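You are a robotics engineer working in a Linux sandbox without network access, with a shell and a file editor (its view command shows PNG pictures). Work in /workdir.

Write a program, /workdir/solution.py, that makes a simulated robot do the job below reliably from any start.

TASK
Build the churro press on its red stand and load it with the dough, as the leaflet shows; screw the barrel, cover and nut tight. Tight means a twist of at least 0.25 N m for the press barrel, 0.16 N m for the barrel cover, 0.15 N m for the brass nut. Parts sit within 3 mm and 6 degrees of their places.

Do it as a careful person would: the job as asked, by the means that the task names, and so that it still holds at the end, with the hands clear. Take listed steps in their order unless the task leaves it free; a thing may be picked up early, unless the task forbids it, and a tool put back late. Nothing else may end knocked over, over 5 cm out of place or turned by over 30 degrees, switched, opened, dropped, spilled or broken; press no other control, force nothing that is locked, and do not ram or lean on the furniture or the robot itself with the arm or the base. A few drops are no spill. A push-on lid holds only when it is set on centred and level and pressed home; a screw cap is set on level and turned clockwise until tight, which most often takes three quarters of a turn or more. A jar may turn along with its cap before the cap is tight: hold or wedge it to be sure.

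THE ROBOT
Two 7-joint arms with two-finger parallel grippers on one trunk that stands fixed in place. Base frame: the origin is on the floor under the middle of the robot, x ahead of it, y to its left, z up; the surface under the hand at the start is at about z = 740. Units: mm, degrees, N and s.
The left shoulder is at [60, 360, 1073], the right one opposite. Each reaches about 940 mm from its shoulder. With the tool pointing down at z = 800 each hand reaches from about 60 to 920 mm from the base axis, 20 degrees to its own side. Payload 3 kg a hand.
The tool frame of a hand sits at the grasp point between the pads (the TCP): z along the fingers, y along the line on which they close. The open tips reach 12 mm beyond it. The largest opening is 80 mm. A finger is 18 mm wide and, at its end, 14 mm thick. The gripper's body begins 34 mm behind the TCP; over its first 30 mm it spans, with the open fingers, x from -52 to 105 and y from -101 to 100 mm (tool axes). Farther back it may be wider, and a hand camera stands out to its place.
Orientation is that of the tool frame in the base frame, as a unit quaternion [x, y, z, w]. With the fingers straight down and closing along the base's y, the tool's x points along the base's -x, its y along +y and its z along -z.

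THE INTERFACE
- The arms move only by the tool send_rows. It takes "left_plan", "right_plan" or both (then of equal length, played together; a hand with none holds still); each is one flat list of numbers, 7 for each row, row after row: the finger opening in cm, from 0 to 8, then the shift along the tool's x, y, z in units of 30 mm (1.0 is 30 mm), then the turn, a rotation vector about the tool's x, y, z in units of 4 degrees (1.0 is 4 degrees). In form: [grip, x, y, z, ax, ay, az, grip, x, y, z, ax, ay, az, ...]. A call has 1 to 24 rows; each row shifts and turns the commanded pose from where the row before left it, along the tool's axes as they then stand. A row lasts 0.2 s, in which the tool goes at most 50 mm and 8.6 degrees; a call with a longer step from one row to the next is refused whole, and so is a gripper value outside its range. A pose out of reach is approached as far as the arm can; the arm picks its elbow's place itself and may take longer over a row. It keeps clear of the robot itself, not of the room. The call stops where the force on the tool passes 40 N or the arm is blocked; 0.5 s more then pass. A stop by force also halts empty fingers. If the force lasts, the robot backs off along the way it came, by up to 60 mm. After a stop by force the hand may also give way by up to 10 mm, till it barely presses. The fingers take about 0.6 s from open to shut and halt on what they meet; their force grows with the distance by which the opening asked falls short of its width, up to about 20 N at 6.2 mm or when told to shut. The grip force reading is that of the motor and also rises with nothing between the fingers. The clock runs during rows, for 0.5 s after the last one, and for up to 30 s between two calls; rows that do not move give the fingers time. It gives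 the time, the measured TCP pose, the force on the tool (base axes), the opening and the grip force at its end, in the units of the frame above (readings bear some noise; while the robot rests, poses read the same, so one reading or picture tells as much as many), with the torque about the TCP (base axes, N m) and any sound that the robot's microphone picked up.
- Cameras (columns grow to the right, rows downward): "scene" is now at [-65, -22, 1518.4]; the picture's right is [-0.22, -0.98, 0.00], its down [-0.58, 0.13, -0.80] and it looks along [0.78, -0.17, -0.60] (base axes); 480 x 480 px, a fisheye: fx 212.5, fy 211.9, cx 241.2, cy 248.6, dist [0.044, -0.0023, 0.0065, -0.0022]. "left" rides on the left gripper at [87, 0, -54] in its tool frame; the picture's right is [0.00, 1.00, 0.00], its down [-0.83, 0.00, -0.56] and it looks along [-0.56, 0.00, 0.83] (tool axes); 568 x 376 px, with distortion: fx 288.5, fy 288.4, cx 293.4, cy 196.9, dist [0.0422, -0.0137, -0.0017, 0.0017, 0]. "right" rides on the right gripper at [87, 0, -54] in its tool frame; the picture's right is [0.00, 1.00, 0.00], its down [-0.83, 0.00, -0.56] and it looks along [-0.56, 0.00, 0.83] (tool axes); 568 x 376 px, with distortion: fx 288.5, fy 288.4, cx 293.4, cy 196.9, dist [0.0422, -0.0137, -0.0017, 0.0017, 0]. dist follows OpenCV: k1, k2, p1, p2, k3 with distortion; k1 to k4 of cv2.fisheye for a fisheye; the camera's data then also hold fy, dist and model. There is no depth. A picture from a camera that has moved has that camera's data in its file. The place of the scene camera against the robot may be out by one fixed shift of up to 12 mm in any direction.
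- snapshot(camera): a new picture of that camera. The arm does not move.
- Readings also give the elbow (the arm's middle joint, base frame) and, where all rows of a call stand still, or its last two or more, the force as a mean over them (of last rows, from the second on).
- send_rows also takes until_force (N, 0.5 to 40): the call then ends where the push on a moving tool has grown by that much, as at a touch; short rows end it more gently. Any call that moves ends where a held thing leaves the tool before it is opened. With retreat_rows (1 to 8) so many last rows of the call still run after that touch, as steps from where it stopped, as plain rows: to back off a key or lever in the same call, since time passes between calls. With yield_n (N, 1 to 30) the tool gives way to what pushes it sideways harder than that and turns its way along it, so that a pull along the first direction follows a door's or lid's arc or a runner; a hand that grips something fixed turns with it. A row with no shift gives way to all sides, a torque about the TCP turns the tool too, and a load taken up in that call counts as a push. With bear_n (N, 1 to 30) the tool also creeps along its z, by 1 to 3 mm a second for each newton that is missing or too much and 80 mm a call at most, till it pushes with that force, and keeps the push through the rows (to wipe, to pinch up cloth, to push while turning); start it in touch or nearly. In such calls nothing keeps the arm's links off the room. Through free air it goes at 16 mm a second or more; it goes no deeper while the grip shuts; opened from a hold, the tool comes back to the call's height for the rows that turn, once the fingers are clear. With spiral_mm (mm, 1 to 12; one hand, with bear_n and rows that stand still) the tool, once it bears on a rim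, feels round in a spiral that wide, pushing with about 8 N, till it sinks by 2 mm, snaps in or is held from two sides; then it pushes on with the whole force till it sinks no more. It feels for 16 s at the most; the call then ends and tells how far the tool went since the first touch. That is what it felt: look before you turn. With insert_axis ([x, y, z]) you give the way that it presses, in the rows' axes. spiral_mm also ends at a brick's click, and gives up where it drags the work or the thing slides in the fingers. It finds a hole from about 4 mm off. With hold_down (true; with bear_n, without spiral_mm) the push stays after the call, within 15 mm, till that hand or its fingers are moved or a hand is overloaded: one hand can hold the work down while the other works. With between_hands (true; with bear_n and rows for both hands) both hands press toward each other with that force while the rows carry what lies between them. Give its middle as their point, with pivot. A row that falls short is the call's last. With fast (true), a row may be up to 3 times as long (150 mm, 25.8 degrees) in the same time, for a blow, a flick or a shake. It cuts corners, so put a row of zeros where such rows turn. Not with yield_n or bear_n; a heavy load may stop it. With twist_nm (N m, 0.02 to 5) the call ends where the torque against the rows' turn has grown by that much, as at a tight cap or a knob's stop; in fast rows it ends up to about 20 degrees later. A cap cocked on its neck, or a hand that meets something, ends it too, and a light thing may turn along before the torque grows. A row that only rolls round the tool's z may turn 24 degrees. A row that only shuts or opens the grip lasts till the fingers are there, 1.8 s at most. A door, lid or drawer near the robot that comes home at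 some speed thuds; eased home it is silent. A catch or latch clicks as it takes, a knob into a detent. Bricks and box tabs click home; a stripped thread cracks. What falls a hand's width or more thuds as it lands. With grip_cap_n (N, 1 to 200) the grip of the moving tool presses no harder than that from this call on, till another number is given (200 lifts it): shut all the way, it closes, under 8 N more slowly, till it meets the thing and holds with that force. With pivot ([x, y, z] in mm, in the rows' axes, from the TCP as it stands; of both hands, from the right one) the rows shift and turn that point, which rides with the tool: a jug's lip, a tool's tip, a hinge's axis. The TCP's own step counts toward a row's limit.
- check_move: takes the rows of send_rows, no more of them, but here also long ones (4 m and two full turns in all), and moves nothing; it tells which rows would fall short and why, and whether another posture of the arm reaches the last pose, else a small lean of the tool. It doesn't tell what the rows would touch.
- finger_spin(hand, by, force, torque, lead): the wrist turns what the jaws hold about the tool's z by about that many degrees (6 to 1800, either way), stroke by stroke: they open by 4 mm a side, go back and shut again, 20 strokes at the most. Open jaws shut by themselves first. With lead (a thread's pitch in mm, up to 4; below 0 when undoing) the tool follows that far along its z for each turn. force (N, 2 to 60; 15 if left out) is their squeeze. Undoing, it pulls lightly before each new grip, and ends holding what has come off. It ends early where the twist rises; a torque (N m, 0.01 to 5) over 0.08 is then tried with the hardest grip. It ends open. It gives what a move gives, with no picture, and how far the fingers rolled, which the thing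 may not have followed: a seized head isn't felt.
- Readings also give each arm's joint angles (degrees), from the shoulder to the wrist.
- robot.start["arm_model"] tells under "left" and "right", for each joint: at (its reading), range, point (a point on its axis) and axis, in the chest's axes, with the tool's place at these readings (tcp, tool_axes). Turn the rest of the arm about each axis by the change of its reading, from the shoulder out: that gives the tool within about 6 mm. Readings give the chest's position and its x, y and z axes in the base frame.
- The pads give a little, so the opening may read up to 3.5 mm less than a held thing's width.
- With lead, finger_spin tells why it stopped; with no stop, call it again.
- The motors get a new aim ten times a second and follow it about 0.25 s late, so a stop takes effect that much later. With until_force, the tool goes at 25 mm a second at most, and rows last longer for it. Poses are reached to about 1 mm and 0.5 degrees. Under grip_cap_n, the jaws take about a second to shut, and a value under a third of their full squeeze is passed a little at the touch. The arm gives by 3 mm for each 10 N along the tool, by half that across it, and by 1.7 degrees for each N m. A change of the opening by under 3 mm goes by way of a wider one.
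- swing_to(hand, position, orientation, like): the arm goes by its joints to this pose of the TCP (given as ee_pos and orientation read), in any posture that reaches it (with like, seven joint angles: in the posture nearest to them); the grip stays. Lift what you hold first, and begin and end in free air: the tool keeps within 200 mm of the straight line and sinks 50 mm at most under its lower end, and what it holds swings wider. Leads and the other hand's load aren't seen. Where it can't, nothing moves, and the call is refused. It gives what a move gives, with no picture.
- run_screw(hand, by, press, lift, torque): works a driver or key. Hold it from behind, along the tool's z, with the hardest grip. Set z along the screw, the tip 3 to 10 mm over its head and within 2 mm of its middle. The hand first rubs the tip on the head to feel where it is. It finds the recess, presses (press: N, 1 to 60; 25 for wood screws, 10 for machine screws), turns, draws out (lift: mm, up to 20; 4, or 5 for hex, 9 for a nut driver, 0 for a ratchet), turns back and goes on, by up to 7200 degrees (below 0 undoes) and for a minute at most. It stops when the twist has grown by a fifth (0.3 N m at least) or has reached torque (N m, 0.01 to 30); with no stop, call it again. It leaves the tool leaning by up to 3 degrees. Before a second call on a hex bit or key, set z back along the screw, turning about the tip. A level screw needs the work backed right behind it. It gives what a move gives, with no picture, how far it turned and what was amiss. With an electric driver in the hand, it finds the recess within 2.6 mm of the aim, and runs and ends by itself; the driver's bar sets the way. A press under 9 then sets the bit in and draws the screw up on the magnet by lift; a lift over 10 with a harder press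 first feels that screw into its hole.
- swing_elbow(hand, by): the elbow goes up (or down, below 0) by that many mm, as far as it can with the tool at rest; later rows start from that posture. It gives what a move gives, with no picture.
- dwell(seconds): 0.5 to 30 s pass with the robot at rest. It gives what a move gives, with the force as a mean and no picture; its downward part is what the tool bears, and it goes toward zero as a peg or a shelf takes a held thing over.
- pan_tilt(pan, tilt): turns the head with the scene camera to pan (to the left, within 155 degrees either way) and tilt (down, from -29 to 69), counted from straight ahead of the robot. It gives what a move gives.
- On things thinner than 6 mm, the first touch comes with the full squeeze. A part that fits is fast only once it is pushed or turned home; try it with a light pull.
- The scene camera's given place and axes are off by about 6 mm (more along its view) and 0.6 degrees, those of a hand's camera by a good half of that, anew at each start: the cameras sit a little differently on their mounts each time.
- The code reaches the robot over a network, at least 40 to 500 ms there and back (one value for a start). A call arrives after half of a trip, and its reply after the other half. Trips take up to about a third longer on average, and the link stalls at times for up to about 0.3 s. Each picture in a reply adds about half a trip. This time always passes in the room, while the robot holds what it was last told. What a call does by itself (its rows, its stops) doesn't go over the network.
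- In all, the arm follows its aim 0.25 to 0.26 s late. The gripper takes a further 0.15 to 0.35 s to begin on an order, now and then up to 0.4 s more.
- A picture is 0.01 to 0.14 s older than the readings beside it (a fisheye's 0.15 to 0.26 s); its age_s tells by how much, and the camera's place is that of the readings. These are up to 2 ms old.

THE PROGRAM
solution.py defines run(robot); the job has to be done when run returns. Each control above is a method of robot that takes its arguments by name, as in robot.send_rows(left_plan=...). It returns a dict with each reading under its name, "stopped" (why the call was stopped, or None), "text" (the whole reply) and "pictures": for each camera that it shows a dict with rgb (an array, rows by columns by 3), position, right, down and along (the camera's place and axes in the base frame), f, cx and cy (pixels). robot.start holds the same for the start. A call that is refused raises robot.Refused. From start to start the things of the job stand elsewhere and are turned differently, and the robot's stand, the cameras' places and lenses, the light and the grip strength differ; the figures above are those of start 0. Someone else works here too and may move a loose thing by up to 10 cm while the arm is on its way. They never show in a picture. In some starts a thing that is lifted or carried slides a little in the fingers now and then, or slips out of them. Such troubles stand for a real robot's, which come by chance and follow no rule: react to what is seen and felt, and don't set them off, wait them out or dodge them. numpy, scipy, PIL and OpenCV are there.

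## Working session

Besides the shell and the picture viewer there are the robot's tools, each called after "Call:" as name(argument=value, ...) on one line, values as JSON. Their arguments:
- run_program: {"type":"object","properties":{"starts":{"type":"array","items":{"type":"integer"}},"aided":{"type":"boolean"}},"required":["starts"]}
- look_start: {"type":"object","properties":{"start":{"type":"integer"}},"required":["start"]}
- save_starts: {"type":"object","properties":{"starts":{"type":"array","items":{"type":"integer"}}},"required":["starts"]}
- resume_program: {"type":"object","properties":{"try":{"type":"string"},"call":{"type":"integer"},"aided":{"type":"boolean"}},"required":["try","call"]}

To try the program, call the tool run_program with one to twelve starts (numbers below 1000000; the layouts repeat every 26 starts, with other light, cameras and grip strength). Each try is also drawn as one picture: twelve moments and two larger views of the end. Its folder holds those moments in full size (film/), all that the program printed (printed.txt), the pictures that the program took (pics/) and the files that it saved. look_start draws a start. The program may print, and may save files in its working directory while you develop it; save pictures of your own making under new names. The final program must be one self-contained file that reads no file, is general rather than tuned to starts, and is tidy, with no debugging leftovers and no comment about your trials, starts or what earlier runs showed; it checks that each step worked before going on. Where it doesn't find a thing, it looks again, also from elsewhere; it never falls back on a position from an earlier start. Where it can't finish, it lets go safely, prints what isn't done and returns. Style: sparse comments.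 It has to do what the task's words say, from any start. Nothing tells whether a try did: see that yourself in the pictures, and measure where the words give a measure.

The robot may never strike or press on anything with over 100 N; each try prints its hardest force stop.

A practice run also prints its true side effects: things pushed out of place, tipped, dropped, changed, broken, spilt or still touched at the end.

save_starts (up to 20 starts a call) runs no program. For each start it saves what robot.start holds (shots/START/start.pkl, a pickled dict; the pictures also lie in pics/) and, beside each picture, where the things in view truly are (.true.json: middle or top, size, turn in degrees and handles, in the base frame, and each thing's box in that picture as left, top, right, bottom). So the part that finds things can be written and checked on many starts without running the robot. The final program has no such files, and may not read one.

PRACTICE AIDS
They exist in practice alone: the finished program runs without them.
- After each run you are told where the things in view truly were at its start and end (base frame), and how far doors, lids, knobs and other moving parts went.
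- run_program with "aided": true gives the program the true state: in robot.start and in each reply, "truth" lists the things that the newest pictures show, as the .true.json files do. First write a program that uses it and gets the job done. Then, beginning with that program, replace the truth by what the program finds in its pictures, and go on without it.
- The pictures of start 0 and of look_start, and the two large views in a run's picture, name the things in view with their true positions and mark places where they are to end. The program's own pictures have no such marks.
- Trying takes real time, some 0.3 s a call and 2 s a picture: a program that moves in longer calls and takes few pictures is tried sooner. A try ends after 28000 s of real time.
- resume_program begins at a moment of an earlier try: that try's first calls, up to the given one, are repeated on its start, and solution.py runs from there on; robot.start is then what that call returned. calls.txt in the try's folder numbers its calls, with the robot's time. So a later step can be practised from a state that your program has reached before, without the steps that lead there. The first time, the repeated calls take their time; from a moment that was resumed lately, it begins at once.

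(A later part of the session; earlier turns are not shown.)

```bash
cd /workdir && cat build.sh && wc -l src/*.py && cat src/a_base.py src/b_shapes.py
```

```text
#!/bin/sh
cd /workdir; cat src/[a-f]_*.py > solution.py
[ "$1" = final ] || cat devhooks.py >> solution.py
python -c "import ast;ast.parse(open('/workdir/solution.py').read())"; wc -l solution.py
   98 src/a_base.py
  210 src/b_shapes.py
  444 src/c_vision.py
  217 src/d_motion.py
  317 src/e_plan.py
  410 src/f_task.py
 1696 total
"""Builds the churro press on its stand, following the ten steps of the leaflet."""
from collections import namedtuple
from functools import cache, cached_property
from itertools import product

import cv2
import numpy as np
from scipy import ndimage
from scipy.spatial import cKDTree
from scipy.spatial.transform import Rotation

TABLE = 740.0
UP = np.array([0.0, 0.0, 1.0])


class Trouble(Exception):
    """A step did not go as planned."""


def vec(*values):
    return np.hstack(values).astype(float)


def norm(v):
    return np.linalg.norm(v, axis=-1)


def unit(v):
    return v / (norm(v)[..., None] + 1e-12)


def wrap(angle, period=360.0):
    return (angle + period / 2) % period - period / 2


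def turn(rotvec):
    return Rotation.from_rotvec(rotvec, degrees=True).as_matrix()


def rotvec(matrix):
    return Rotation.from_matrix(matrix).as_rotvec(degrees=True)


def about_z(angle):
    c, s = np.cos(np.radians(angle)), np.sin(np.radians(angle))
    return np.array([[c, -s, 0], [s, c, 0], [0, 0, 1]])


def about_y(angle):
    c, s = np.cos(np.radians(angle)), np.sin(np.radians(angle))
    return np.array([[c, 0, s], [0, 1, 0], [-s, 0, c]])


def bearing(v):
    return float(np.degrees(np.arctan2(v[1], v[0])))


class Frame(namedtuple('Frame', 'pos rot')):
    def points(self, local):
        return local @ self.rot.T + self.pos

    def local(self, points):
        return (points - self.pos) @ self.rot

    def then(self, other):
        return Frame(self.points(other.pos), self.rot @ other.rot)

    def inverse(self):
        return Frame(-self.pos @ self.rot, self.rot.T)

    @property
    def yaw(self):
        return bearing(self.rot[:, 0])

    @property
    def lean(self):
        return float(np.degrees(np.arccos(np.clip(self.rot[2, 2], -1, 1))))


class Pose(namedtuple('Pose', 'pos yaw tilt', defaults=[0.0])):
    """A tool pose whose fingers close level. Yaw is not wrapped; a positive tilt raises the camera."""

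    @property
    def frame(self):
        return Frame(self.pos, about_z(self.yaw) @ about_y(self.tilt + 180))

    def at(self, z):
        return self._replace(pos=vec(self.pos[:2], z))

    def raised(self, dz):
        return self.at(self.pos[2] + dz)

    def near(self, other, shift, angle):
        return norm(self.pos - other.pos) < shift and np.hypot(self.yaw - other.yaw, self.tilt - other.tilt) < angle

    def towards(self, other, t):
        return Pose(*(a + (b - a) * t for a, b in zip(self, other)))



# ---------------------------------------------------------------- the shapes of things

RED, ORANGE, BRASS, GREY, BROWN, CREAM, SHINY, HAND, NOTHING = range(9)


def segment(a, b, step):
    count = max(1, int(round(norm(b - a) / step)))
    return a + (np.arange(count)[:, None] + 0.5) / count * (b - a), np.tile((b - a) / norm(b - a), (count, 1))


def stacked(rows):
    return tuple(np.concatenate(column) for column in zip(*rows))


class Solid(namedtuple('Solid', 'colour middle half round bore bevel')):
    """An upright box, cylinder or tube with rounded edges."""

    def distance(self, points):
        q = np.abs(points - self.middle)
        if self.round:
            radial = norm(q[..., :2])
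            across = np.maximum(radial - self.half[0], self.bore - radial) if self.bore else radial - self.half[0]
            q = np.stack([across, q[..., 2] - self.half[2]], -1)
        else:
            q = q - self.half
        return norm(np.maximum(q, 0)) + np.minimum(q.max(-1), 0)

    def entry(self, eye, rays):
        """Where each ray from the eye first meets the solid, as a multiple of the ray."""
        eye = eye - self.middle
        rays = np.where(np.abs(rays) < 1e-9, 1e-9, rays).T
        ends = (-self.half - eye)[:, None] / rays, (self.half - eye)[:, None] / rays
        first, last = np.minimum(*ends).max(0), np.maximum(*ends).min(0)
        if self.round:
            flat = rays[0] ** 2 + rays[1] ** 2
            nearest = -(eye[:2] @ rays[:2]) / flat
            miss = eye[:2] @ eye[:2] / flat - nearest ** 2
            outer, inner = (np.sqrt(np.maximum(r ** 2 / flat - miss, 0)) for r in (self.half[0], self.bore))
            first, last = np.maximum(first, nearest - outer), np.minimum(last, nearest + outer)
            first = np.where(np.abs(first - nearest) < inner, nearest + inner, first)
        return np.where((first < last) & (last > 0), first, np.inf)

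    @property
    def corners(self):
        return self.half * [[1, 1, 0], [-1, 1, 0], [-1, -1, 0], [1, -1, 0]]

    def outline(self, step, radius=None):
        """Points round the cross-section, and the directions along it."""
        if not self.round:
            return stacked(segment(a, b, step) for a, b in zip(self.corners, np.roll(self.corners, -1, 0)))
        radius = radius or self.half[0]
        angle = np.linspace(0, 2 * np.pi, max(8, int(2 * np.pi * radius / step)), endpoint=False)
        cos, sin = np.cos(angle), np.sin(angle)
        return radius * np.c_[cos, sin, 0 * cos], np.c_[-sin, cos, 0 * cos]

    def rims(self, step):
        """Points on the level edges, the directions along them, and the corners that rounding takes off."""
        loops = [(*self.outline(step), 1)] + ([(*self.outline(step, self.bore), 0)] if self.bore else [])
        return stacked((points + self.middle + self.half * UP * end, along,
                        outer * self.bevel * (np.cross(along, UP) + UP * end))
                       for points, along, outer in loops for end in (1, -1))

    def flanks(self, eye, step):
        feet, bevel = self.corners, self.bevel
        if self.round:
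            toward = (eye - self.middle) * [1, 1, 0]
            reach = max(norm(toward), self.half[0])
            spread = np.degrees(np.arccos(self.half[0] / reach))
            feet, bevel = [about_z(side * spread) @ toward * self.half[0] / reach for side in (1, -1)], 0
        points, along = segment(self.middle - self.half * UP, self.middle + self.half * UP, step)
        return stacked((points + foot, along, 0 * points + bevel * np.sign(foot)) for foot in feet)

    def skin(self, step):
        rise = self.half * UP
        wall = self.outline(step)[0] + segment(-rise, rise, step)[0][:, None]
        if self.round:
            radii = segment(vec(self.bore, 0, 0), self.half * [1, 0, 0], step)[0][:, 0]
            face = np.vstack([self.outline(step, radius)[0] for radius in radii])
        else:
            x, y = (segment(-self.half * axis, self.half * axis, step)[0] for axis in np.eye(3)[:2])
            face = (x + y[:, None]).reshape(-1, 3)
        return np.vstack([wall.reshape(-1, 3), face + rise, face - rise]) + self.middle


def tube(colour, width, low, high, bore=0.0, x=0.0, bevel=0.5):
    return Solid(colour, vec(x, 0, (low + high) / 2), vec(width, width, high - low) / 2, True, bore / 2, bevel)


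def block(colour, *ranges, bevel=0.5):
    return Solid(colour, np.mean(ranges, 1), np.abs(np.diff(ranges)[:, 0]) / 2, False, 0.0, bevel)


class Shape:
    """Solids that make up one thing. Its frame lies in the middle of its underside; `period` is the
    turn after which it looks the same, 0 for a round thing."""

    def __init__(self, name, solids, period=0):
        self.name, self.solids, self.period = name, solids, period
        self.colour = min(s.colour for s in solids)
        self.height = max(s.middle[2] + s.half[2] for s in solids)
        self.radius = max(norm(s.middle[:2]) + (s.half[0] if s.round else norm(s.half[:2])) for s in solids)
        self.size = np.hypot(self.radius, self.height / 2)
        self.step = float(np.clip(self.size / 16, 2, 12))

    @cached_property
    def rims(self):
        return stacked(s.rims(self.step) for s in self.solids)

    @cached_property
    def skin(self):
        skin = np.vstack([s.skin(self.step * 1.6) for s in self.solids])
        return skin[self.distance(skin) > -0.1]

    @cached_property
    def cloud(self):
        return np.vstack([self.skin, self.rims[0][::2]])

    def distance(self, points):
        return np.min([s.distance(points) for s in self.solids], 0)


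Thread = namedtuple('Thread', 'pitch twist')


class Part(Shape):
    """A thing to mount. It is gripped with the fingertips `tips` above its underside, is set on
    `seat` above the table, and then drops or is screwed down by `sink`."""

    def __init__(self, name, solids, tips, seat, sink=0.0, period=0, thread=None):
        super().__init__(name, solids, period)
        self.tips, self.seat, self.sink, self.thread = tips, seat, sink, thread


class Body(namedtuple('Body', 'shape frame')):
    @property
    def middle(self):
        return self.frame.points(UP * self.shape.height / 2)

    @property
    def cloud(self):
        return self.frame.points(self.shape.cloud)

    def moved(self, motion):
        return Body(self.shape, motion.then(self.frame))

    def distance(self, points):
        return self.shape.distance(self.frame.local(points))

    def edges(self, eye):
        flanks = [s.flanks(self.frame.local(eye), self.shape.step) for s in self.shape.solids]
        points, along, corners = stacked([self.shape.rims] + flanks)
        return self.frame.points(points), along @ self.frame.rot.T, corners @ self.frame.rot.T


def cast(bodies, eye, rays):
    """For each ray, how far it gets, the body that it meets and the colour there."""
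    depth, owner, colour = np.full(len(rays), np.inf), np.full(len(rays), -1), np.full(len(rays), NOTHING)
    units = rays / norm(rays)[:, None]
    for number, body in enumerate(bodies):
        offset = body.middle - eye
        near = np.flatnonzero(offset @ offset - (units @ offset) ** 2 < body.shape.size ** 2)
        for solid in body.shape.solids if len(near) else []:
            entry = solid.entry(body.frame.local(eye), rays[near] @ body.frame.rot)
            first = entry < depth[near]
            depth[near[first]], owner[near[first]], colour[near[first]] = entry[first], number, solid.colour
    return depth, owner, colour


STAND = Shape('stand', [block(RED, (-80, 80), (-60, 60), (0, 16), bevel=3)] + [
    tube(SHINY, *size, x=x) for x in (-50, 50) for size in ((18, 16, 46), (8, 46, 63))], 180)
COLLAR = Part('nozzle collar', [
    block(GREY, (-62, -28), (-11, 11), (0, 12)), block(GREY, (28, 62), (-11, 11), (0, 12)),
    tube(GREY, 60, 0, 12, 46), tube(GREY, 47.5, 1, 26, 37.5), tube(GREY, 40, 0, 22, 24),
    tube(SHINY, 9.6, 11.9, 12.1, x=-50, bevel=0), tube(SHINY, 9.6, 11.9, 12.1, x=50, bevel=0)],
    tips=13.5, seat=46, period=180)
NOZZLE = Part('star nozzle', [tube(BRASS, 36, 0, 14, bevel=1)], tips=5.5, seat=68)
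RING = Part('sealing ring', [tube(ORANGE, 59, 0, 6, 49.5)], tips=1.5, seat=58)
BARREL = Part('press barrel', [tube(SHINY, 58, 0, 107, 50), tube(RED, 62, 107, 114, 51)],
              tips=77, seat=70, sink=6, thread=Thread(2.0, 0.36))
DOUGH = Part('dough', [tube(CREAM, 43, 0, 58, bevel=4)], tips=45, seat=135, sink=53)
PLUNGER = Part('plunger', [tube(GREY, 47, 0, 12), tube(SHINY, 10, 12, 107), tube(SHINY, 8.5, 107, 120),
                           tube(SHINY, 6, 120, 135.5)], tips=104, seat=140)
COVER = Part('barrel cover', [tube(SHINY, 47, 0, 8, 11.5), tube(RED, 60, 8, 24, 11.5, bevel=1.5)],
             tips=10, seat=175, sink=5, thread=Thread(2.0, 0.28))
HANDLE = Part('handle', [block(BROWN, (-60, 60), (-12, 12), (0, 14), bevel=1),
                         block(BROWN, (-4.3, 4.3), (-4.3, 4.3), (13.9, 14.1), bevel=0)],
              tips=2, seat=248, period=180)
NUT = Part('brass nut', [tube(BRASS, 14, 0, 4), tube(BRASS, 25.2, 4, 18, bevel=1)],
           tips=3.5, seat=267.8, sink=5.8, thread=Thread(1.0, 0.26))
STEPS = [COLLAR, NOZZLE, RING, BARREL, DOUGH, PLUNGER, COVER, HANDLE, NUT]

BOARD = Shape('dough board', [block(GREY, (-55, 55), (-50, 50), (0, 12))], 180)
LEAFLET = Shape('leaflet', [block(GREY, (0, 130), (-220, 220), (0, 300))], 360)
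BACK_SHELF = Shape('back of the counter', [block(GREY, (945, 1000), (-720, 720), (TABLE, TABLE + 135))])
LEAFLET_FOOT = Shape('leaflet', [block(GREY, (0, 40), (-210, 210), (0, 1)),
                                 block(SHINY, (40, 60), (-230, 230), (0, 1))], 360)


@cache
def fingers(opening):
    ranges = [((-9.5, 9.5), (-1, 15), (2, 12)), ((-9.5, 9.5), (-2, 19), (-10, 2)),
              ((-10, 10), (0, 29), (-22, -10)), ((-11, 11), (2, 40), (-34, -22))]
    return [block(HAND, x, side * (opening / 2 + np.array(y)), z) for x, y, z in ranges for side in (1, -1)]


PALM = [block(HAND, (-21, 21), (-104, 104), (-52, -34)), block(HAND, (-33, 33), (-104, 104), (-105, -52)),
        block(HAND, (-53, -30), (-20, 20), (-85, -44)), block(HAND, (30, 80), (-18, 18), (-102, -70)),
        block(HAND, (76, 113), (-24, 24), (-86, -48)), tube(HAND, 100, -270, -105)]
```

```bash
cd /workdir && cat src/c_vision.py
```

```text
# ---------------------------------------------------------------- seeing

def ramp(value, low, high):
    return np.clip((value - low) / (high - low), 0, 1)


def sample(image, pixels):
    pixels = pixels.astype(np.float32)
    return cv2.remap(image, pixels[..., 0], pixels[..., 1], cv2.INTER_LINEAR, borderMode=cv2.BORDER_REPLICATE)


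def twist(pivot, motion):
    """The rigid motion by three shifts and three turns along the axes of the pivot frame."""
    return pivot.then(Frame(motion[:3], turn(motion[3:]))).then(pivot.inverse())


class Camera:
    """What has been learnt about a hand camera: the table's colour in it, and how it sits on its mount."""

    def __init__(self):
        self.table = None
        self.error = np.zeros(6)


class View:
    def __init__(self, camera, picture, tool, opening):
        self.camera, self.tool = camera, tool
        axes = np.array([picture[key] for key in ('right', 'down', 'along')], float).T
        self.nominal = Frame(np.array(picture['position'], float), Rotation.from_matrix(axes).as_matrix())
        self.focal, self.centre = vec(picture['f'], picture['fy']), vec(picture['cx'], picture['cy'])
        self.dist = np.array(picture['dist'], float)
        self.hand = Body(Shape('hand', fingers(opening)), tool)
        self.rgb = cv2.GaussianBlur(np.float32(picture['rgb']), (0, 0), 0.7)
        self.limits = np.array(self.rgb.shape[1::-1]) - 1
        if camera.table is None:
            camera.table = np.median(self.tones()[40:260, 150:420], (0, 1))

    def tones(self):
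        red, green, blue = np.log(self.rgb + 6).transpose(2, 0, 1)
        return np.dstack([red - green, green - blue, (red + green) / 2])

    @cached_property
    def tints(self):
        """For each colour, how much every pixel looks like it, judged against the table."""
        red, warm, light = (self.tones() - self.camera.table).transpose(2, 0, 1)
        yellow = warm - 1.3 * red
        wood = light[(np.abs(red) < 0.06) & (np.abs(yellow) < 0.06)]
        light = light - (np.median(wood) if len(wood) > 10000 else 0)
        return {RED: ramp(-yellow, 0.25, 0.75) * ramp(red - warm, 0.25, 0.5),
                ORANGE: ramp(red, 0.08, 0.4) * ramp(warm, -0.15, -0.03) * ramp(light, -1.2, -0.8),
                BRASS: ramp(yellow, 0.15, 0.5),
                GREY: ramp(-red, 0.03, 0.13) * ramp(-warm, 0.05, 0.2),
                BROWN: np.maximum(ramp(-yellow, 0.03, 0.17), ramp(-light, 1.0, 1.4))
                * ramp(-red, -0.62, -0.45) * ramp(-light, 0.1, 0.35),
                CREAM: ramp(cv2.GaussianBlur(yellow, (0, 0), 0.8), 0.03, 0.1) * ramp(-yellow, -0.35, -0.25)}

    @cached_property
    def clear(self):
        """1 where the fingers are not in the way."""
        mask = np.ones(self.rgb.shape[:2], np.float32)
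        for solid in self.hand.shape.solids:
            corners = np.vstack([solid.middle + solid.corners + end * solid.half * UP for end in (1, -1)])
            cv2.fillConvexPoly(mask, cv2.convexHull(np.int32(self.project(self.tool.points(corners)))), 0)
        return cv2.erode(mask, np.ones((9, 9)))

    @property
    def eye(self):
        return self.nominal.then(Frame(self.camera.error[:3], turn(self.camera.error[3:])))

    def project(self, points):
        local = self.eye.local(points)
        x, y = np.moveaxis(local[..., :2] / np.maximum(local[..., 2:], 1), -1, 0)
        k1, k2, p1, p2, k3 = self.dist
        r2 = np.minimum(x * x + y * y, 2.0)
        gain = 1 + r2 * (k1 + r2 * (k2 + r2 * k3)) + 2 * (p1 * y + p2 * x).clip(-0.02, 0.02)
        return np.stack([x * gain + p2 * r2, y * gain + p1 * r2], -1) * self.focal + self.centre

    def shows(self, pixels, margin=3):
        return ((pixels > margin) & (pixels < self.limits - margin)).all(-1)

    def contour(self, bodies, others):
        """The visible edge points of the bodies, their normals in the picture, and the colours
        on both sides. Where only one side is on the bodies, the normal points off them."""
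        eye = self.eye.pos
        points, along, corners = stacked(body.edges(eye) for body in bodies)
        across = np.cross(points - eye, along)
        keep = self.shows(self.project(points)) & (norm(across) > 0.3 * norm(points - eye))
        points, along, corners, across = points[keep], along[keep], corners[keep], unit(across[keep])
        rays = points - eye
        aside = across * np.maximum(0.5, norm(rays) / 500)[:, None]
        casts = cast([*bodies, *others, self.hand], eye, np.vstack([rays - aside, rays + aside]))
        depth, owner, colour = (values.reshape(2, -1) for values in casts)
        own = (owner >= 0) & (owner < len(bodies))
        gap = (1 - depth) * norm(rays)
        keep = (gap.min(0) < 1) & (own | (gap < 0)).all(0) & (own & (np.abs(gap) < 12)).any(0)
        keep &= (colour != HAND).all(0)
        flip = np.where(own[0] == own[1], colour[0] > colour[1], own[1])
        across[flip], colour[:, flip] = -across[flip], colour[::-1, flip]
        proud = (corners * across).sum(1)
        points = points - across * (np.sign(proud) * np.maximum(np.abs(proud) - norm(corners) / 2 ** 0.5, 0))[:, None]
        points, along, across, colour = points[keep], along[keep], across[keep], colour[:, keep]
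        pixels = self.project(points)
        normals = (self.project(points + 0.1 * along) - pixels) @ [[0, 1], [-1, 0]]
        normals *= np.sign((normals * (self.project(points + 0.1 * across) - pixels)).sum(1))[:, None]
        return Contour(points, pixels, unit(normals), *colour)

    def colour_steps(self, contour, reach):
        """For edges between two colours, how strongly the colour falls off at offsets along the normal."""
        offsets = np.arange(-reach - 2, reach + 2.1, 0.5)
        steps = np.zeros((len(contour.points), len(offsets) - 8))
        for colour, tint in self.tints.items():
            rows = (contour.inner == colour) & (contour.outer != colour)
            if rows.any():
                profile = sample(tint, contour.pixels[rows, None] + contour.normals[rows, None] * offsets[:, None])
                steps[rows] = (profile[:, :-8] - profile[:, 8:] + profile[:, 2:-6] - profile[:, 6:-2]) / 2
        return offsets[4:-4], steps

    def light_steps(self, contour, reach):
        offsets = np.arange(-reach - 1, reach + 1.1, 0.5)
        profile = sample(self.rgb, contour.pixels[:, None] + contour.normals[:, None] * offsets[:, None])
        change = norm(profile[:, :-4] - profile[:, 4:]) / (norm(profile.mean(1))[:, None] + 30)
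        return offsets[2:-2], change * 4

    def edge_offsets(self, contour, reach, fine):
        """How far each edge lies from where it should be, in pixels, and how far that can be trusted."""
        offsets, steps = (self.light_steps if fine else self.colour_steps)(contour, reach + 0.5)
        before, middle, after = steps[:, :-2], steps[:, 1:-1], steps[:, 2:]
        peaks = np.where((middle >= before) & (middle > after), middle, 0)
        best = np.arange(len(steps)), (peaks * (1 - 0.6 * np.abs(offsets[1:-1]) / reach)).argmax(1)
        bend = np.minimum(before[best] + after[best] - 2 * middle[best], -1e-6)
        return offsets[1:-1][best[1]] + (before[best] - after[best]) / bend / 4, ramp(peaks[best], 0.15, 0.6)

    def slopes(self, contour, pivot):
        """How each edge moves along its normal as the points are shifted and turned in the pivot frame."""
        moved = self.project(contour.points + 0.1 * pivot.rot.T[:, None])
        shift = ((moved - contour.pixels) * contour.normals).sum(-1).T / 0.1
        return np.hstack([shift, np.radians(np.cross(pivot.local(contour.points), shift))])

    def evidence(self, body, others):
        """The sums and counts of outline points that show an edge, and of skin points with the right colour."""
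        contour = self.contour([body], others)
        outline = (contour.inner < SHINY) & (contour.inner != contour.outer)
        edges = self.colour_steps(contour, 1.5)[1].max(1)[outline] if outline.any() else []
        points = body.frame.points(body.shape.skin)
        pixels, rays = self.project(points), points - self.eye.pos
        depth, owner, colour = cast([body, *others, self.hand], self.eye.pos, rays)
        seen = self.shows(pixels) & (owner == 0) & ((1 - depth) * norm(rays) < 0.5)
        skin = [sample(tint, pixels[None, seen & (colour == key)])[0] for key, tint in self.tints.items()
                if (seen & (colour == key)).any()]
        skin = np.concatenate(skin) if skin else []
        return vec(np.sum(ramp(np.array(edges), 0.1, 0.5)), len(edges), np.sum(ramp(np.array(skin), 0.1, 0.6)), len(skin))


Contour = namedtuple('Contour', 'points pixels normals inner outer')
ROUGH = (14, 9, 6, 4)
FINE = (3, 2.5, 2, 2)
ON_TABLE = vec(50, 50, 0.01, 0.01, 0.01, 50)


def measure(view, bodies, others, reach, fine):
    contour = view.contour(bodies, others)
    if not len(contour.points):
        return contour, np.zeros(0), np.zeros(0)
    return contour, *view.edge_offsets(contour, reach, fine)


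def robust_step(slopes, offsets, trust, scale, drift, leeway):
    """A least-squares step that discounts stray edges and is held back by the leeway."""
    step = np.zeros(len(drift))
    for widen in (3, 2, 1.4, 1):
        weights = trust / (1 + ((offsets - slopes @ step) / (scale * widen)) ** 2) ** 2 / 4
        step = np.linalg.solve(slopes.T * weights @ slopes + np.diag(leeway ** -2.0),
                               slopes.T @ (weights * offsets) - drift / leeway ** 2)
    return step


def fit(bodies, views, others, leeway, rough=ROUGH, fine=FINE, pivot=None):
    """The rigid motion that lays the bodies' edges on those in the pictures."""
    pivot = pivot or Frame(bodies[0].middle, np.eye(3))
    drift, motion = np.zeros(6), Frame(np.zeros(3), np.eye(3))
    for reach, sharp in [(r, False) for r in rough] + [(r, True) for r in fine]:
        here = Frame(motion.points(pivot.pos), pivot.rot)
        rows = []
        for view in views:
            contour, offsets, trust = measure(view, [b.moved(motion) for b in bodies], others, reach, sharp)
            rows.append((view.slopes(contour, here), offsets, trust))
        step = robust_step(*stacked(rows), reach / 2.5, drift, leeway)
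        drift, motion = drift + step, twist(here, step).then(motion)
    return motion


def likeness(body, views, others):
    """How well the pictures bear the body out, from 0 to 1."""
    edges, outline, matches, skin = sum(view.evidence(body, others) for view in views)
    return edges / (outline + 8) * np.sqrt(matches / (skin + 3))


def calibrate(bodies, views):
    """Finds how the cameras sit on their mounts from bodies that they saw from several sides."""
    cameras = list({id(view.camera): view.camera for view in views}.values())
    leeway = vec(*[[3, 3, 4, 0.5, 0.5, 0.5]] * len(cameras), *[ON_TABLE] * len(bodies))
    for reach, sharp in [(6, False), (4, False), (3, True), (2, True), (2, True)]:
        rows = []
        for number, body in enumerate(bodies):
            for view in views:
                contour, offsets, trust = measure(view, [body], [b for b in bodies if b is not body], reach, sharp)
                slopes = np.zeros((len(offsets), len(cameras) + len(bodies), 6))
                slopes[:, cameras.index(view.camera)] = -view.slopes(contour, view.eye)
                slopes[:, len(cameras) + number] = view.slopes(contour, Frame(body.middle, np.eye(3)))
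                rows.append((slopes.reshape(len(offsets), len(leeway)), offsets, trust))
        drift = vec(*[camera.error for camera in cameras], np.zeros(6 * len(bodies)))
        steps = robust_step(*stacked(rows), reach / 2.5, drift, leeway).reshape(-1, 6)
        for camera, step in zip(cameras, steps):
            camera.error = camera.error + step
        bodies = [b.moved(twist(Frame(b.middle, np.eye(3)), step)) for b, step in zip(bodies, steps[len(cameras):])]
    return bodies


# ---------------------------------------------------------------- finding things

CELL = 3.0
WORKTOP = np.array([[270.0, -720], [1010, 720]])
LOOSE = vec(50, 50, 8, 12, 12, 50)


def resting(shape, rot, spot, floor=TABLE):
    """The shape turned by rot, with its middle over the spot and its lowest point on the floor."""
    middle = rot @ UP * shape.height / 2
    return Body(shape, Frame(vec(spot[:2] - middle[:2], floor - (shape.cloud @ rot[2]).min()), rot))


def overhead(views, colour, height, area):
    """The share of the pictures that show the colour at each cell of a level plane."""
    axes = [np.arange(low, high, CELL) for low, high in area.T]
    points = np.stack(np.meshgrid(*axes, [height], indexing='ij'), -1)[:, :, 0]
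    total = weight = 0
    for view in views:
        pixels = view.project(points)
        clear = view.shows(pixels) * sample(view.clear, pixels)
        total, weight = total + clear * sample(view.tints[colour], pixels), weight + clear
    return points, np.float32(total / (weight + 0.3))


def stencil(body):
    """The coloured top of a body over the origin as a filter, and the height of that top."""
    half = int(body.shape.size / CELL) + 6
    cells = np.moveaxis(np.mgrid[-half:half + 1, -half:half + 1, :1], 0, -1).reshape(-1, 3) * CELL
    eye = UP * 1e5
    depth, _, colour = cast([body], eye, cells + UP * TABLE - eye)
    inside = (colour == body.shape.colour).reshape(2 * half + 1, -1)
    around = ndimage.binary_dilation(inside, iterations=5) & (colour == NOTHING).reshape(inside.shape)
    height = np.median(eye[2] + depth[inside.ravel()] * (TABLE - eye[2]))
    return np.float32(inside / inside.sum() - 0.7 * around / around.sum()), height


def proposals(shape, rot, views, area, count, yaws=None):
    """The places where the colours in the pictures best suit the shape lying as rot says."""
    if yaws is None:
        yaws = range(0, 180 if shape.period else 360, 12) if shape.period or abs(rot[2, 2]) < 0.9 else [0]
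    kernel, height = stencil(resting(shape, rot, np.zeros(2)))
    points, plan = overhead(views, shape.colour, height, area)
    centre = (len(kernel) // 2,) * 2
    scores = np.array([cv2.filter2D(plan, -1, cv2.warpAffine(kernel, cv2.getRotationMatrix2D(centre, yaw, 1), kernel.shape),
                                    borderType=cv2.BORDER_CONSTANT) for yaw in yaws])
    best = scores.max(0)
    peaks = np.argwhere((best == ndimage.maximum_filter(best, 9)) & (best > 0.06))
    peaks = sorted(map(tuple, peaks), key=lambda cell: -best[cell])[:count]
    return [(best[i, j], resting(shape, about_z(yaws[scores[:, i, j].argmax()]) @ rot, points[i, j])) for i, j in peaks]


def neighbours(body, others, gap=0.0):
    return [other for other in others if other.shape is not body.shape
            and norm(other.middle - body.middle) < other.shape.size + body.shape.size + gap]


def overlaps(body, others, depth, share=0.12):
    """Whether the body and one of the others reach into each other that deep or that widely."""
    gaps = [a.distance(b.cloud) for other in neighbours(body, others) for a, b in ((body, other), (other, body))]
    return any(gap.min() < -depth or (gap < -1.5).mean() > share for gap in gaps)


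def supported(body, others):
    """The body set down on the table, or on the board or stand where it is over one."""
    floor = TABLE
    for other in others:
        if other.shape in (BOARD, STAND) and body.shape.size < other.shape.size:
            plate = other.shape.solids[0]
            if plate.distance(vec(other.frame.local(body.middle)[:2], plate.middle[2])) < 0:
                floor = TABLE + 2 * plate.half[2]
    return resting(body.shape, body.frame.rot, body.middle, floor)


def refined(body, views, others, leeway=ON_TABLE, **options):
    return body.moved(fit([body], views, others, leeway, **options))


def settled(body, views, others):
    """The body refitted: flat on its support, unless it leans on a neighbour."""
    flat = refined(body, views, others)
    if len(views) < 2 or not overlaps(flat, others, 1.5):
        return flat
    free = refined(flat, views, others, LOOSE, rough=(9, 6, 4))
    plausible = free.cloud[:, 2].min() > TABLE - 3 and not overlaps(free, others, 4)
    return free if plausible and likeness(free, views, others) > likeness(flat, views, others) + 0.08 else flat


def search(shape, rots, views, others, area=WORKTOP):
    """The body of that shape which the pictures bear out best, and how well they do."""
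    found = [(0.0, 0.0, None)]
    for rot in rots:
        candidates = [(score, supported(body, others)) for score, body in proposals(shape, rot, views, area, 15)]
        candidates = [(score, body) for score, body in candidates if not overlaps(body, others, 10, 0.2)]
        for score, body in candidates[:3]:
            seen = [view for view in views if view.shows(view.project(body.middle), -20)]
            if seen and score > 0.5 * candidates[0][0]:
                body = supported(refined(body, seen, others, rough=(12, 8, 5), fine=(3, 2)), others)
                match = likeness(body, seen, others) * (not overlaps(body, others, 8))
                found.append((match * (0.5 + score), match, body))
    return max(found, key=lambda entry: entry[0])[:0:-1]


def find_leaflet(views):
    area = np.array([[700.0, -600], [1100, 600]])
    feet = proposals(LEAFLET_FOOT, np.eye(3), views, area, 1, range(-20, 21, 2))
    return [Body(LEAFLET, Frame(foot.frame.pos, foot.frame.rot @ about_y(27))) for _, foot in feet]


class Scene:
    """Where everything is believed to be. The stand and the parts mounted on it move as one."""
    BY_SIZE = [STAND, BOARD, BARREL, COLLAR, COVER, HANDLE, PLUNGER, RING, DOUGH, NOZZLE, NUT]

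    def __init__(self):
        self.bodies = {}
        self.mounted = []

    def others(self, *shapes):
        return [body for shape, body in self.bodies.items() if shape not in shapes]

    @property
    def missing(self):
        return [shape for shape in self.BY_SIZE if shape not in self.bodies]

    @property
    def loose(self):
        return [part for part in STEPS if part in self.bodies and part not in self.mounted]

    @property
    def top(self):
        return max(self.bodies[shape].frame.pos[2] + shape.height for shape in [STAND, *self.mounted])

    def on_axis(self, height):
        return vec(self.bodies[COLLAR if self.mounted else STAND].frame.pos[:2], TABLE + height)

    def seated(self, part):
        return Body(part, Frame(self.on_axis(part.seat - part.sink), self.bodies[STAND].frame.rot))

    def move(self, shapes, motion):
        for shape in shapes:
            self.bodies[shape] = self.bodies[shape].moved(motion)

    def find(self, shape, views, area=WORKTOP, least=0.42):
        carried = self.mounted if shape is STAND else []
        others = self.others(shape, *carried)
        rots = [np.eye(3)] + {DOUGH: [about_y(90)], BARREL: [about_y(90)], PLUNGER: [about_y(99)]}.get(shape, [])
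        body, match = search(shape, rots, views, others, area)
        if match < least:
            return False
        if carried:
            self.move(carried, body.frame.then(self.bodies[STAND].frame.inverse()))
        self.bodies[shape] = body
        return True

    def find_all(self, views):
        if LEAFLET not in self.bodies:
            self.bodies.update({LEAFLET: body for body in find_leaflet(views)})
        for shape in self.missing:
            self.find(shape, views)

    def calibrate(self, views):
        shapes = [shape for shape in self.bodies if shape is not LEAFLET]
        self.bodies.update(zip(shapes, calibrate([self.bodies[shape] for shape in shapes], views)))
        for part in self.loose:
            self.bodies[part] = settled(self.bodies[part], views, self.others(part))

    def find_nearby(self, shape, view):
        area = self.bodies[shape].middle[:2] + [[-170 - shape.size], [170 + shape.size]]
        return self.find(shape, [view], np.clip(area, *WORKTOP), 0.5)

    def track(self, part, view):
        """Refits a loose part from close by, and tells whether it was found."""
        others = self.others(part)
        body = refined(self.bodies[part], [view], others, rough=(20, 12, 7, 4))
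        if likeness(body, [view], others) > 0.4:
            self.bodies[part] = body
            return True
        return self.find_nearby(part, view)

    def track_press(self, view):
        """Follows the press if it has shifted, and tells whether the picture agrees with where it is."""
        press = [STAND, *self.mounted]
        stand = self.bodies[STAND]
        if view.evidence(stand, self.others(STAND))[1] < 25:
            return True
        motion = fit([self.bodies[shape] for shape in press[:2]], [view], self.others(*press[:2]), ON_TABLE)
        if likeness(stand.moved(motion), [view], self.others(STAND)) < 0.3:
            return self.find_nearby(STAND, view)
        if norm(motion.points(stand.middle) - stand.middle) > 1.5 or abs(motion.yaw) > 1:
            self.move(press, motion)
        return True

    def notice_changes(self, view, *ignored):
        """Looks for the loose parts that should show in the picture and do not."""
        for part in self.loose:
            _, _, matches, skin = view.evidence(self.bodies[part], self.others(part))
            if part not in ignored and skin > 25 and matches < 0.2 * skin:
                self.find_nearby(part, view)

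    def in_hand(self, part, view, yaw):
        """The held part as the picture shows it, if it has slid in the fingers."""
        body, others = self.bodies[part], self.others(part)
        leeway = vec(6, 0.2, 4, 0.2, 6, 6 if part is COLLAR else 0.01)
        seen = refined(body, [view], others, leeway, rough=(24, 14, 8, 5), pivot=Frame(view.tool.pos, about_z(yaw)))
        slid = norm(seen.cloud - body.cloud).max() > 1.5
        return seen if slid and likeness(seen, [view], others) > likeness(body, [view], others) + 0.05 else body

    def handle_on_press(self, view):
        """The mounted handle, turned as the picture shows it."""
        others, spot = self.others(HANDLE), self.on_axis(HANDLE.seat)
        trials = [Body(HANDLE, Frame(spot, about_z(yaw))) for yaw in range(0, 180, 6)]
        shares = [matches / (skin + 10) for _, _, matches, skin in (view.evidence(body, others) for body in trials)]
        return refined(trials[int(np.argmax(shares))], [view], others, vec(1.5, 1.5, 0.3, 0.01, 0.01, 20))

    def confirm(self, part, view):
        """Enters the part as mounted if the picture shows it in its place."""
        others = self.others(part)
        body = self.handle_on_press(view) if part is HANDLE else refined(self.seated(part), [view], others, rough=(6, 4))
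        if norm(body.middle - self.seated(part).middle) > 3 or likeness(body, [view], others) < 0.3:
            return False
        self.bodies[part] = body if part.period else self.seated(part)
        if part not in self.mounted:
            self.mounted.append(part)
        return True
```

```bash
cd /workdir && cat src/d_motion.py
```

```text
# ---------------------------------------------------------------- the arms

LINK_RADIUS = 68.0


def span(load):
    """How wide a body in the tool's frame is between the pads."""
    x, y, z = load.cloud.T
    return 2 * np.abs(y[(np.abs(x) < 10) & (np.abs(z) < 12.5)]).max(initial=0)


class Lost(Trouble):
    """The held part left the fingers."""


class Link:
    """Passes calls to the robot and keeps its latest readings."""

    def __init__(self, robot):
        self.robot = robot
        self.now = robot.start

    def __call__(self, control, **arguments):
        try:
            reply = getattr(self.robot, control)(**arguments)
        except self.robot.Refused as refusal:
            raise Trouble(f'{control} was refused: {refusal}') from None
        if 'left_ee_pos' in reply:
            self.now = reply
        return reply


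class Kinematics:
    def __init__(self, start, name):
        model = start['arm_model'][name]
        self.side = 1 if name == 'left' else -1
        self.zero, self.limits = np.array(model['at']), np.array(model['range'])
        self.points = np.array(model['point']) + start['chest position']
        self.axes = np.array(model['axis']) / norm(model['axis'])[:, None]
        self.tool = Frame(np.array(model['tcp']) + start['chest position'], np.array(model['tool_axes']).T)
        self.shoulder = self.points[0]

    def forward(self, joints):
        """For each posture, the tool's place and axes, and a point on every joint with its axis."""
        angles = np.radians(joints - self.zero)[..., None, None]
        cross = np.cross(np.eye(3), self.axes[:, None])
        turns = np.eye(3) + np.sin(angles) * cross + (1 - np.cos(angles)) * (cross @ cross)
        for i in range(1, 7):
            turns[:, i] = turns[:, i - 1] @ turns[:, i]
        links = np.diff([*self.points, self.tool.pos], axis=0)
        chain = self.shoulder + np.cumsum(np.einsum('nkij,kj->nki', turns, links), 1)
        points = np.concatenate([np.tile(self.shoulder, (len(joints), 1, 1)), chain[:, :-1]], 1)
        return chain[:, -1], turns[:, -1] @ self.tool.rot, points, np.einsum('nkij,kj->nki', turns, self.axes)

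    def heading(self, pos):
        return bearing(pos - self.shoulder)

    def solve(self, poses):
        """Joint angles near the usual posture, and whether they reach each pose."""
        pos = np.array([p.pos for p in poses])
        rot = np.array([p.frame.rot for p in poses])
        heading = np.array([self.heading(p.pos) for p in poses])
        seed = np.tile([0.0, 15, 0, 110, 0, 55, 0], (len(poses), 1))
        seed[:, 0] = -self.side * heading * 0.7
        seed[:, 2] = -self.side * heading * 0.3
        seed[:, 6] = self.side * (np.array([p.yaw for p in poses]) - heading)
        low, high = self.limits.T + [[6], [-6]]
        low[3] = 36
        joints = np.clip(seed, low, high)
        for pull in [0.02] * 10 + [0.0] * 8:
            at, axes_at, points, axes = self.forward(joints)
            error = np.hstack([(pos - at) / 4, np.degrees(np.cross(axes_at, rot, axis=1).sum(2)) / 2])
            jac = np.concatenate([np.radians(np.cross(axes, at[:, None] - points)) / 4, axes], 2)
            step = np.linalg.solve(jac @ jac.transpose(0, 2, 1) + (pull + 0.003) * np.eye(7),
                                   jac @ error[..., None] + pull * (seed - joints)[..., None])[..., 0]
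            step *= np.minimum(1, 25 / (np.abs(step).max(1, keepdims=True) + 1e-9))
            joints = np.clip(joints + step, low, high)
        same_winding = np.abs(joints[:, 6] - seed[:, 6]) < 110
        return joints, (norm(error) < 0.3) & same_winding

    def strain(self, joints, tilts):
        """How awkward each posture is, about 0 in the middle of the ranges. A tilted tool needs a bent wrist."""
        bend = joints[:, 5] - np.interp(np.abs(tilts), (0, 25), (-33, 8))
        room = np.minimum(joints - self.limits[:, 0], self.limits[:, 1] - joints)
        room[:, 3] = np.minimum(room[:, 3] + 10, joints[:, 3] - 22)
        room[:, 5] = np.minimum(room[:, 5], bend + 5)
        cost = (np.maximum(0, 1 - room / 40) ** 2).sum(1) * 2 + (joints[:, 4] / 200) ** 2
        return np.where(bend > 8, cost, np.inf)

    def limbs(self, joints):
        """For each posture, points along the middle of the links."""
        pos, rot, points, _ = self.forward(joints)
        chain = np.concatenate([points[:, [2, 3, 5]], (pos - 207 * rot[:, :, 2])[:, None]], 1)
        return np.concatenate([chain[:, :-1] * (1 - t) + chain[:, 1:] * t for t in np.linspace(0, 1, 7)], 1)

    def cloud(self, joints, tool, opening):
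        directions = unit(np.moveaxis(np.mgrid[-1:2, -1:2, -1:2], 0, -1).reshape(-1, 3))
        links = self.limbs(joints[None])[0][:, None] + LINK_RADIUS * directions
        return np.vstack([links.reshape(-1, 3), tool.points(Shape('hand', PALM + fingers(opening)).cloud)])


class Arm:
    def __init__(self, link, name):
        self.link, self.name = link, name
        self.kin = Kinematics(link.robot.start, name)
        self.side = self.kin.side
        self.rest = Pose(vec(450, self.side * 520, 1100), 0.0)
        self.rest_cloud = self.kin.cloud(self.kin.solve([self.rest])[0][0], self.rest.frame, 80)
        self.load = None
        self.busy = False
        self.jaws = min(self.opening, 80.0)
        self.sync()

    def read(self, key):
        return np.array(self.link.now[f'{self.name}_{key}'], float)

    @property
    def frame(self):
        return Frame(self.read('ee_pos'), Rotation.from_quat(self.read('orientation')).as_matrix())

    @property
    def pose(self):
        pos, rot = self.frame
        wound = self.kin.heading(pos) + self.side * self.read('joint angles')[6]
        yaw = wound + wrap(bearing(rot[:, 1]) - 90 - wound)
        return Pose(pos, yaw, float(np.degrees(np.arctan2(rot[2, 0], -rot[2, 2]))))

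    @property
    def opening(self):
        return float(self.read('opening'))

    @property
    def dropped(self):
        return self.load is not None and self.opening < max(3, span(self.load) - 14)

    @property
    def cloud(self):
        return self.kin.cloud(self.read('joint angles'), self.frame, self.opening)

    def sync(self):
        self.aim, self.aim_frame = self.pose, self.frame

    def send(self, poses, **options):
        """Plays one row for each pose and returns why it stopped, if it did."""
        for first in range(0, len(poses), 24):
            rows = []
            for pose in poses[first:first + 24]:
                step = self.aim_frame.inverse().then(pose.frame)
                rows += [self.jaws / 10, *step.pos / 30, *rotvec(step.rot) / 4]
                self.aim, self.aim_frame = pose, pose.frame
            try:
                reply = self.link('send_rows', **{f'{self.name}_plan': [float(v) for v in rows]}, **options)
            except Trouble:
                self.sync()
                raise
            stop = reply['stopped'] or ('out of reach' if 'out of reach' in reply['text'] else None)
            if stop or 'bear_n' in options:
                self.sync()
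            if self.dropped:
                raise Lost(f'the {self.load.shape.name} slipped out of the fingers')
            if stop:
                return stop
        return None

    def line(self, goals, speed=40.0, spin=8.0):
        """Rows through the goals, easing in and out of each leg."""
        poses, last = [], self.aim
        for goal in goals:
            swing = np.hypot(goal.yaw - last.yaw, goal.tilt - last.tilt)
            only_rolls = abs(goal.tilt) + abs(last.tilt) < 0.01 and norm(goal.pos - last.pos) < 0.01
            count = max(norm(goal.pos - last.pos) / speed, swing / (2.5 * spin if only_rolls else spin))
            steps = np.ones(max(1, int(np.ceil(count + (1 if count > 1.5 else 0)))))
            if count > 1.5:
                steps[[0, -1]] = 0.6, 0.4
                steps = np.append(steps, 0)
            poses += [last.towards(goal, t) for t in np.cumsum(steps) / steps.sum()]
            last = goal
        return poses

    def move(self, *goals, speed=40.0, spin=7.5):
        stop = self.send(self.line(goals, speed, spin))
        if stop:
            raise Trouble(f'the {self.name} arm was held up: {stop}')

    def feel(self, goal, force=6.0, speed=5.0):
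        """Moves slowly and tells whether it met something on the way. One stop alone may be noise."""
        last = None
        while self.send(self.line([goal], speed), until_force=force):
            if last is not None and norm(self.aim.pos - last) < 1:
                return True
            last, speed = self.aim.pos, min(speed, 2.5)
        return False

    def pause(self, rows=1, **options):
        return self.send([self.aim] * rows, **options)

    def settle(self, goal):
        """Comes to rest at the goal, correcting by the measured pose."""
        self.move(goal, speed=20)
        for _ in range(3):
            self.pause()
            if self.pose.near(goal, 0.5, 0.4):
                break
            self.sync()
            self.move(goal)

    def set_jaws(self, width):
        self.jaws = float(np.clip(width, 0, 80))
        self.pause()
        return self.opening

    def twist(self):
        """The steady torque about the vertical."""
        self.pause(2)
        readings = [self.link('dwell', seconds=0.5)[f'{self.name}_wrist_torque'][2] for _ in range(2)]
        return abs(np.mean([*readings, self.read('wrist_torque')[2]]))
```

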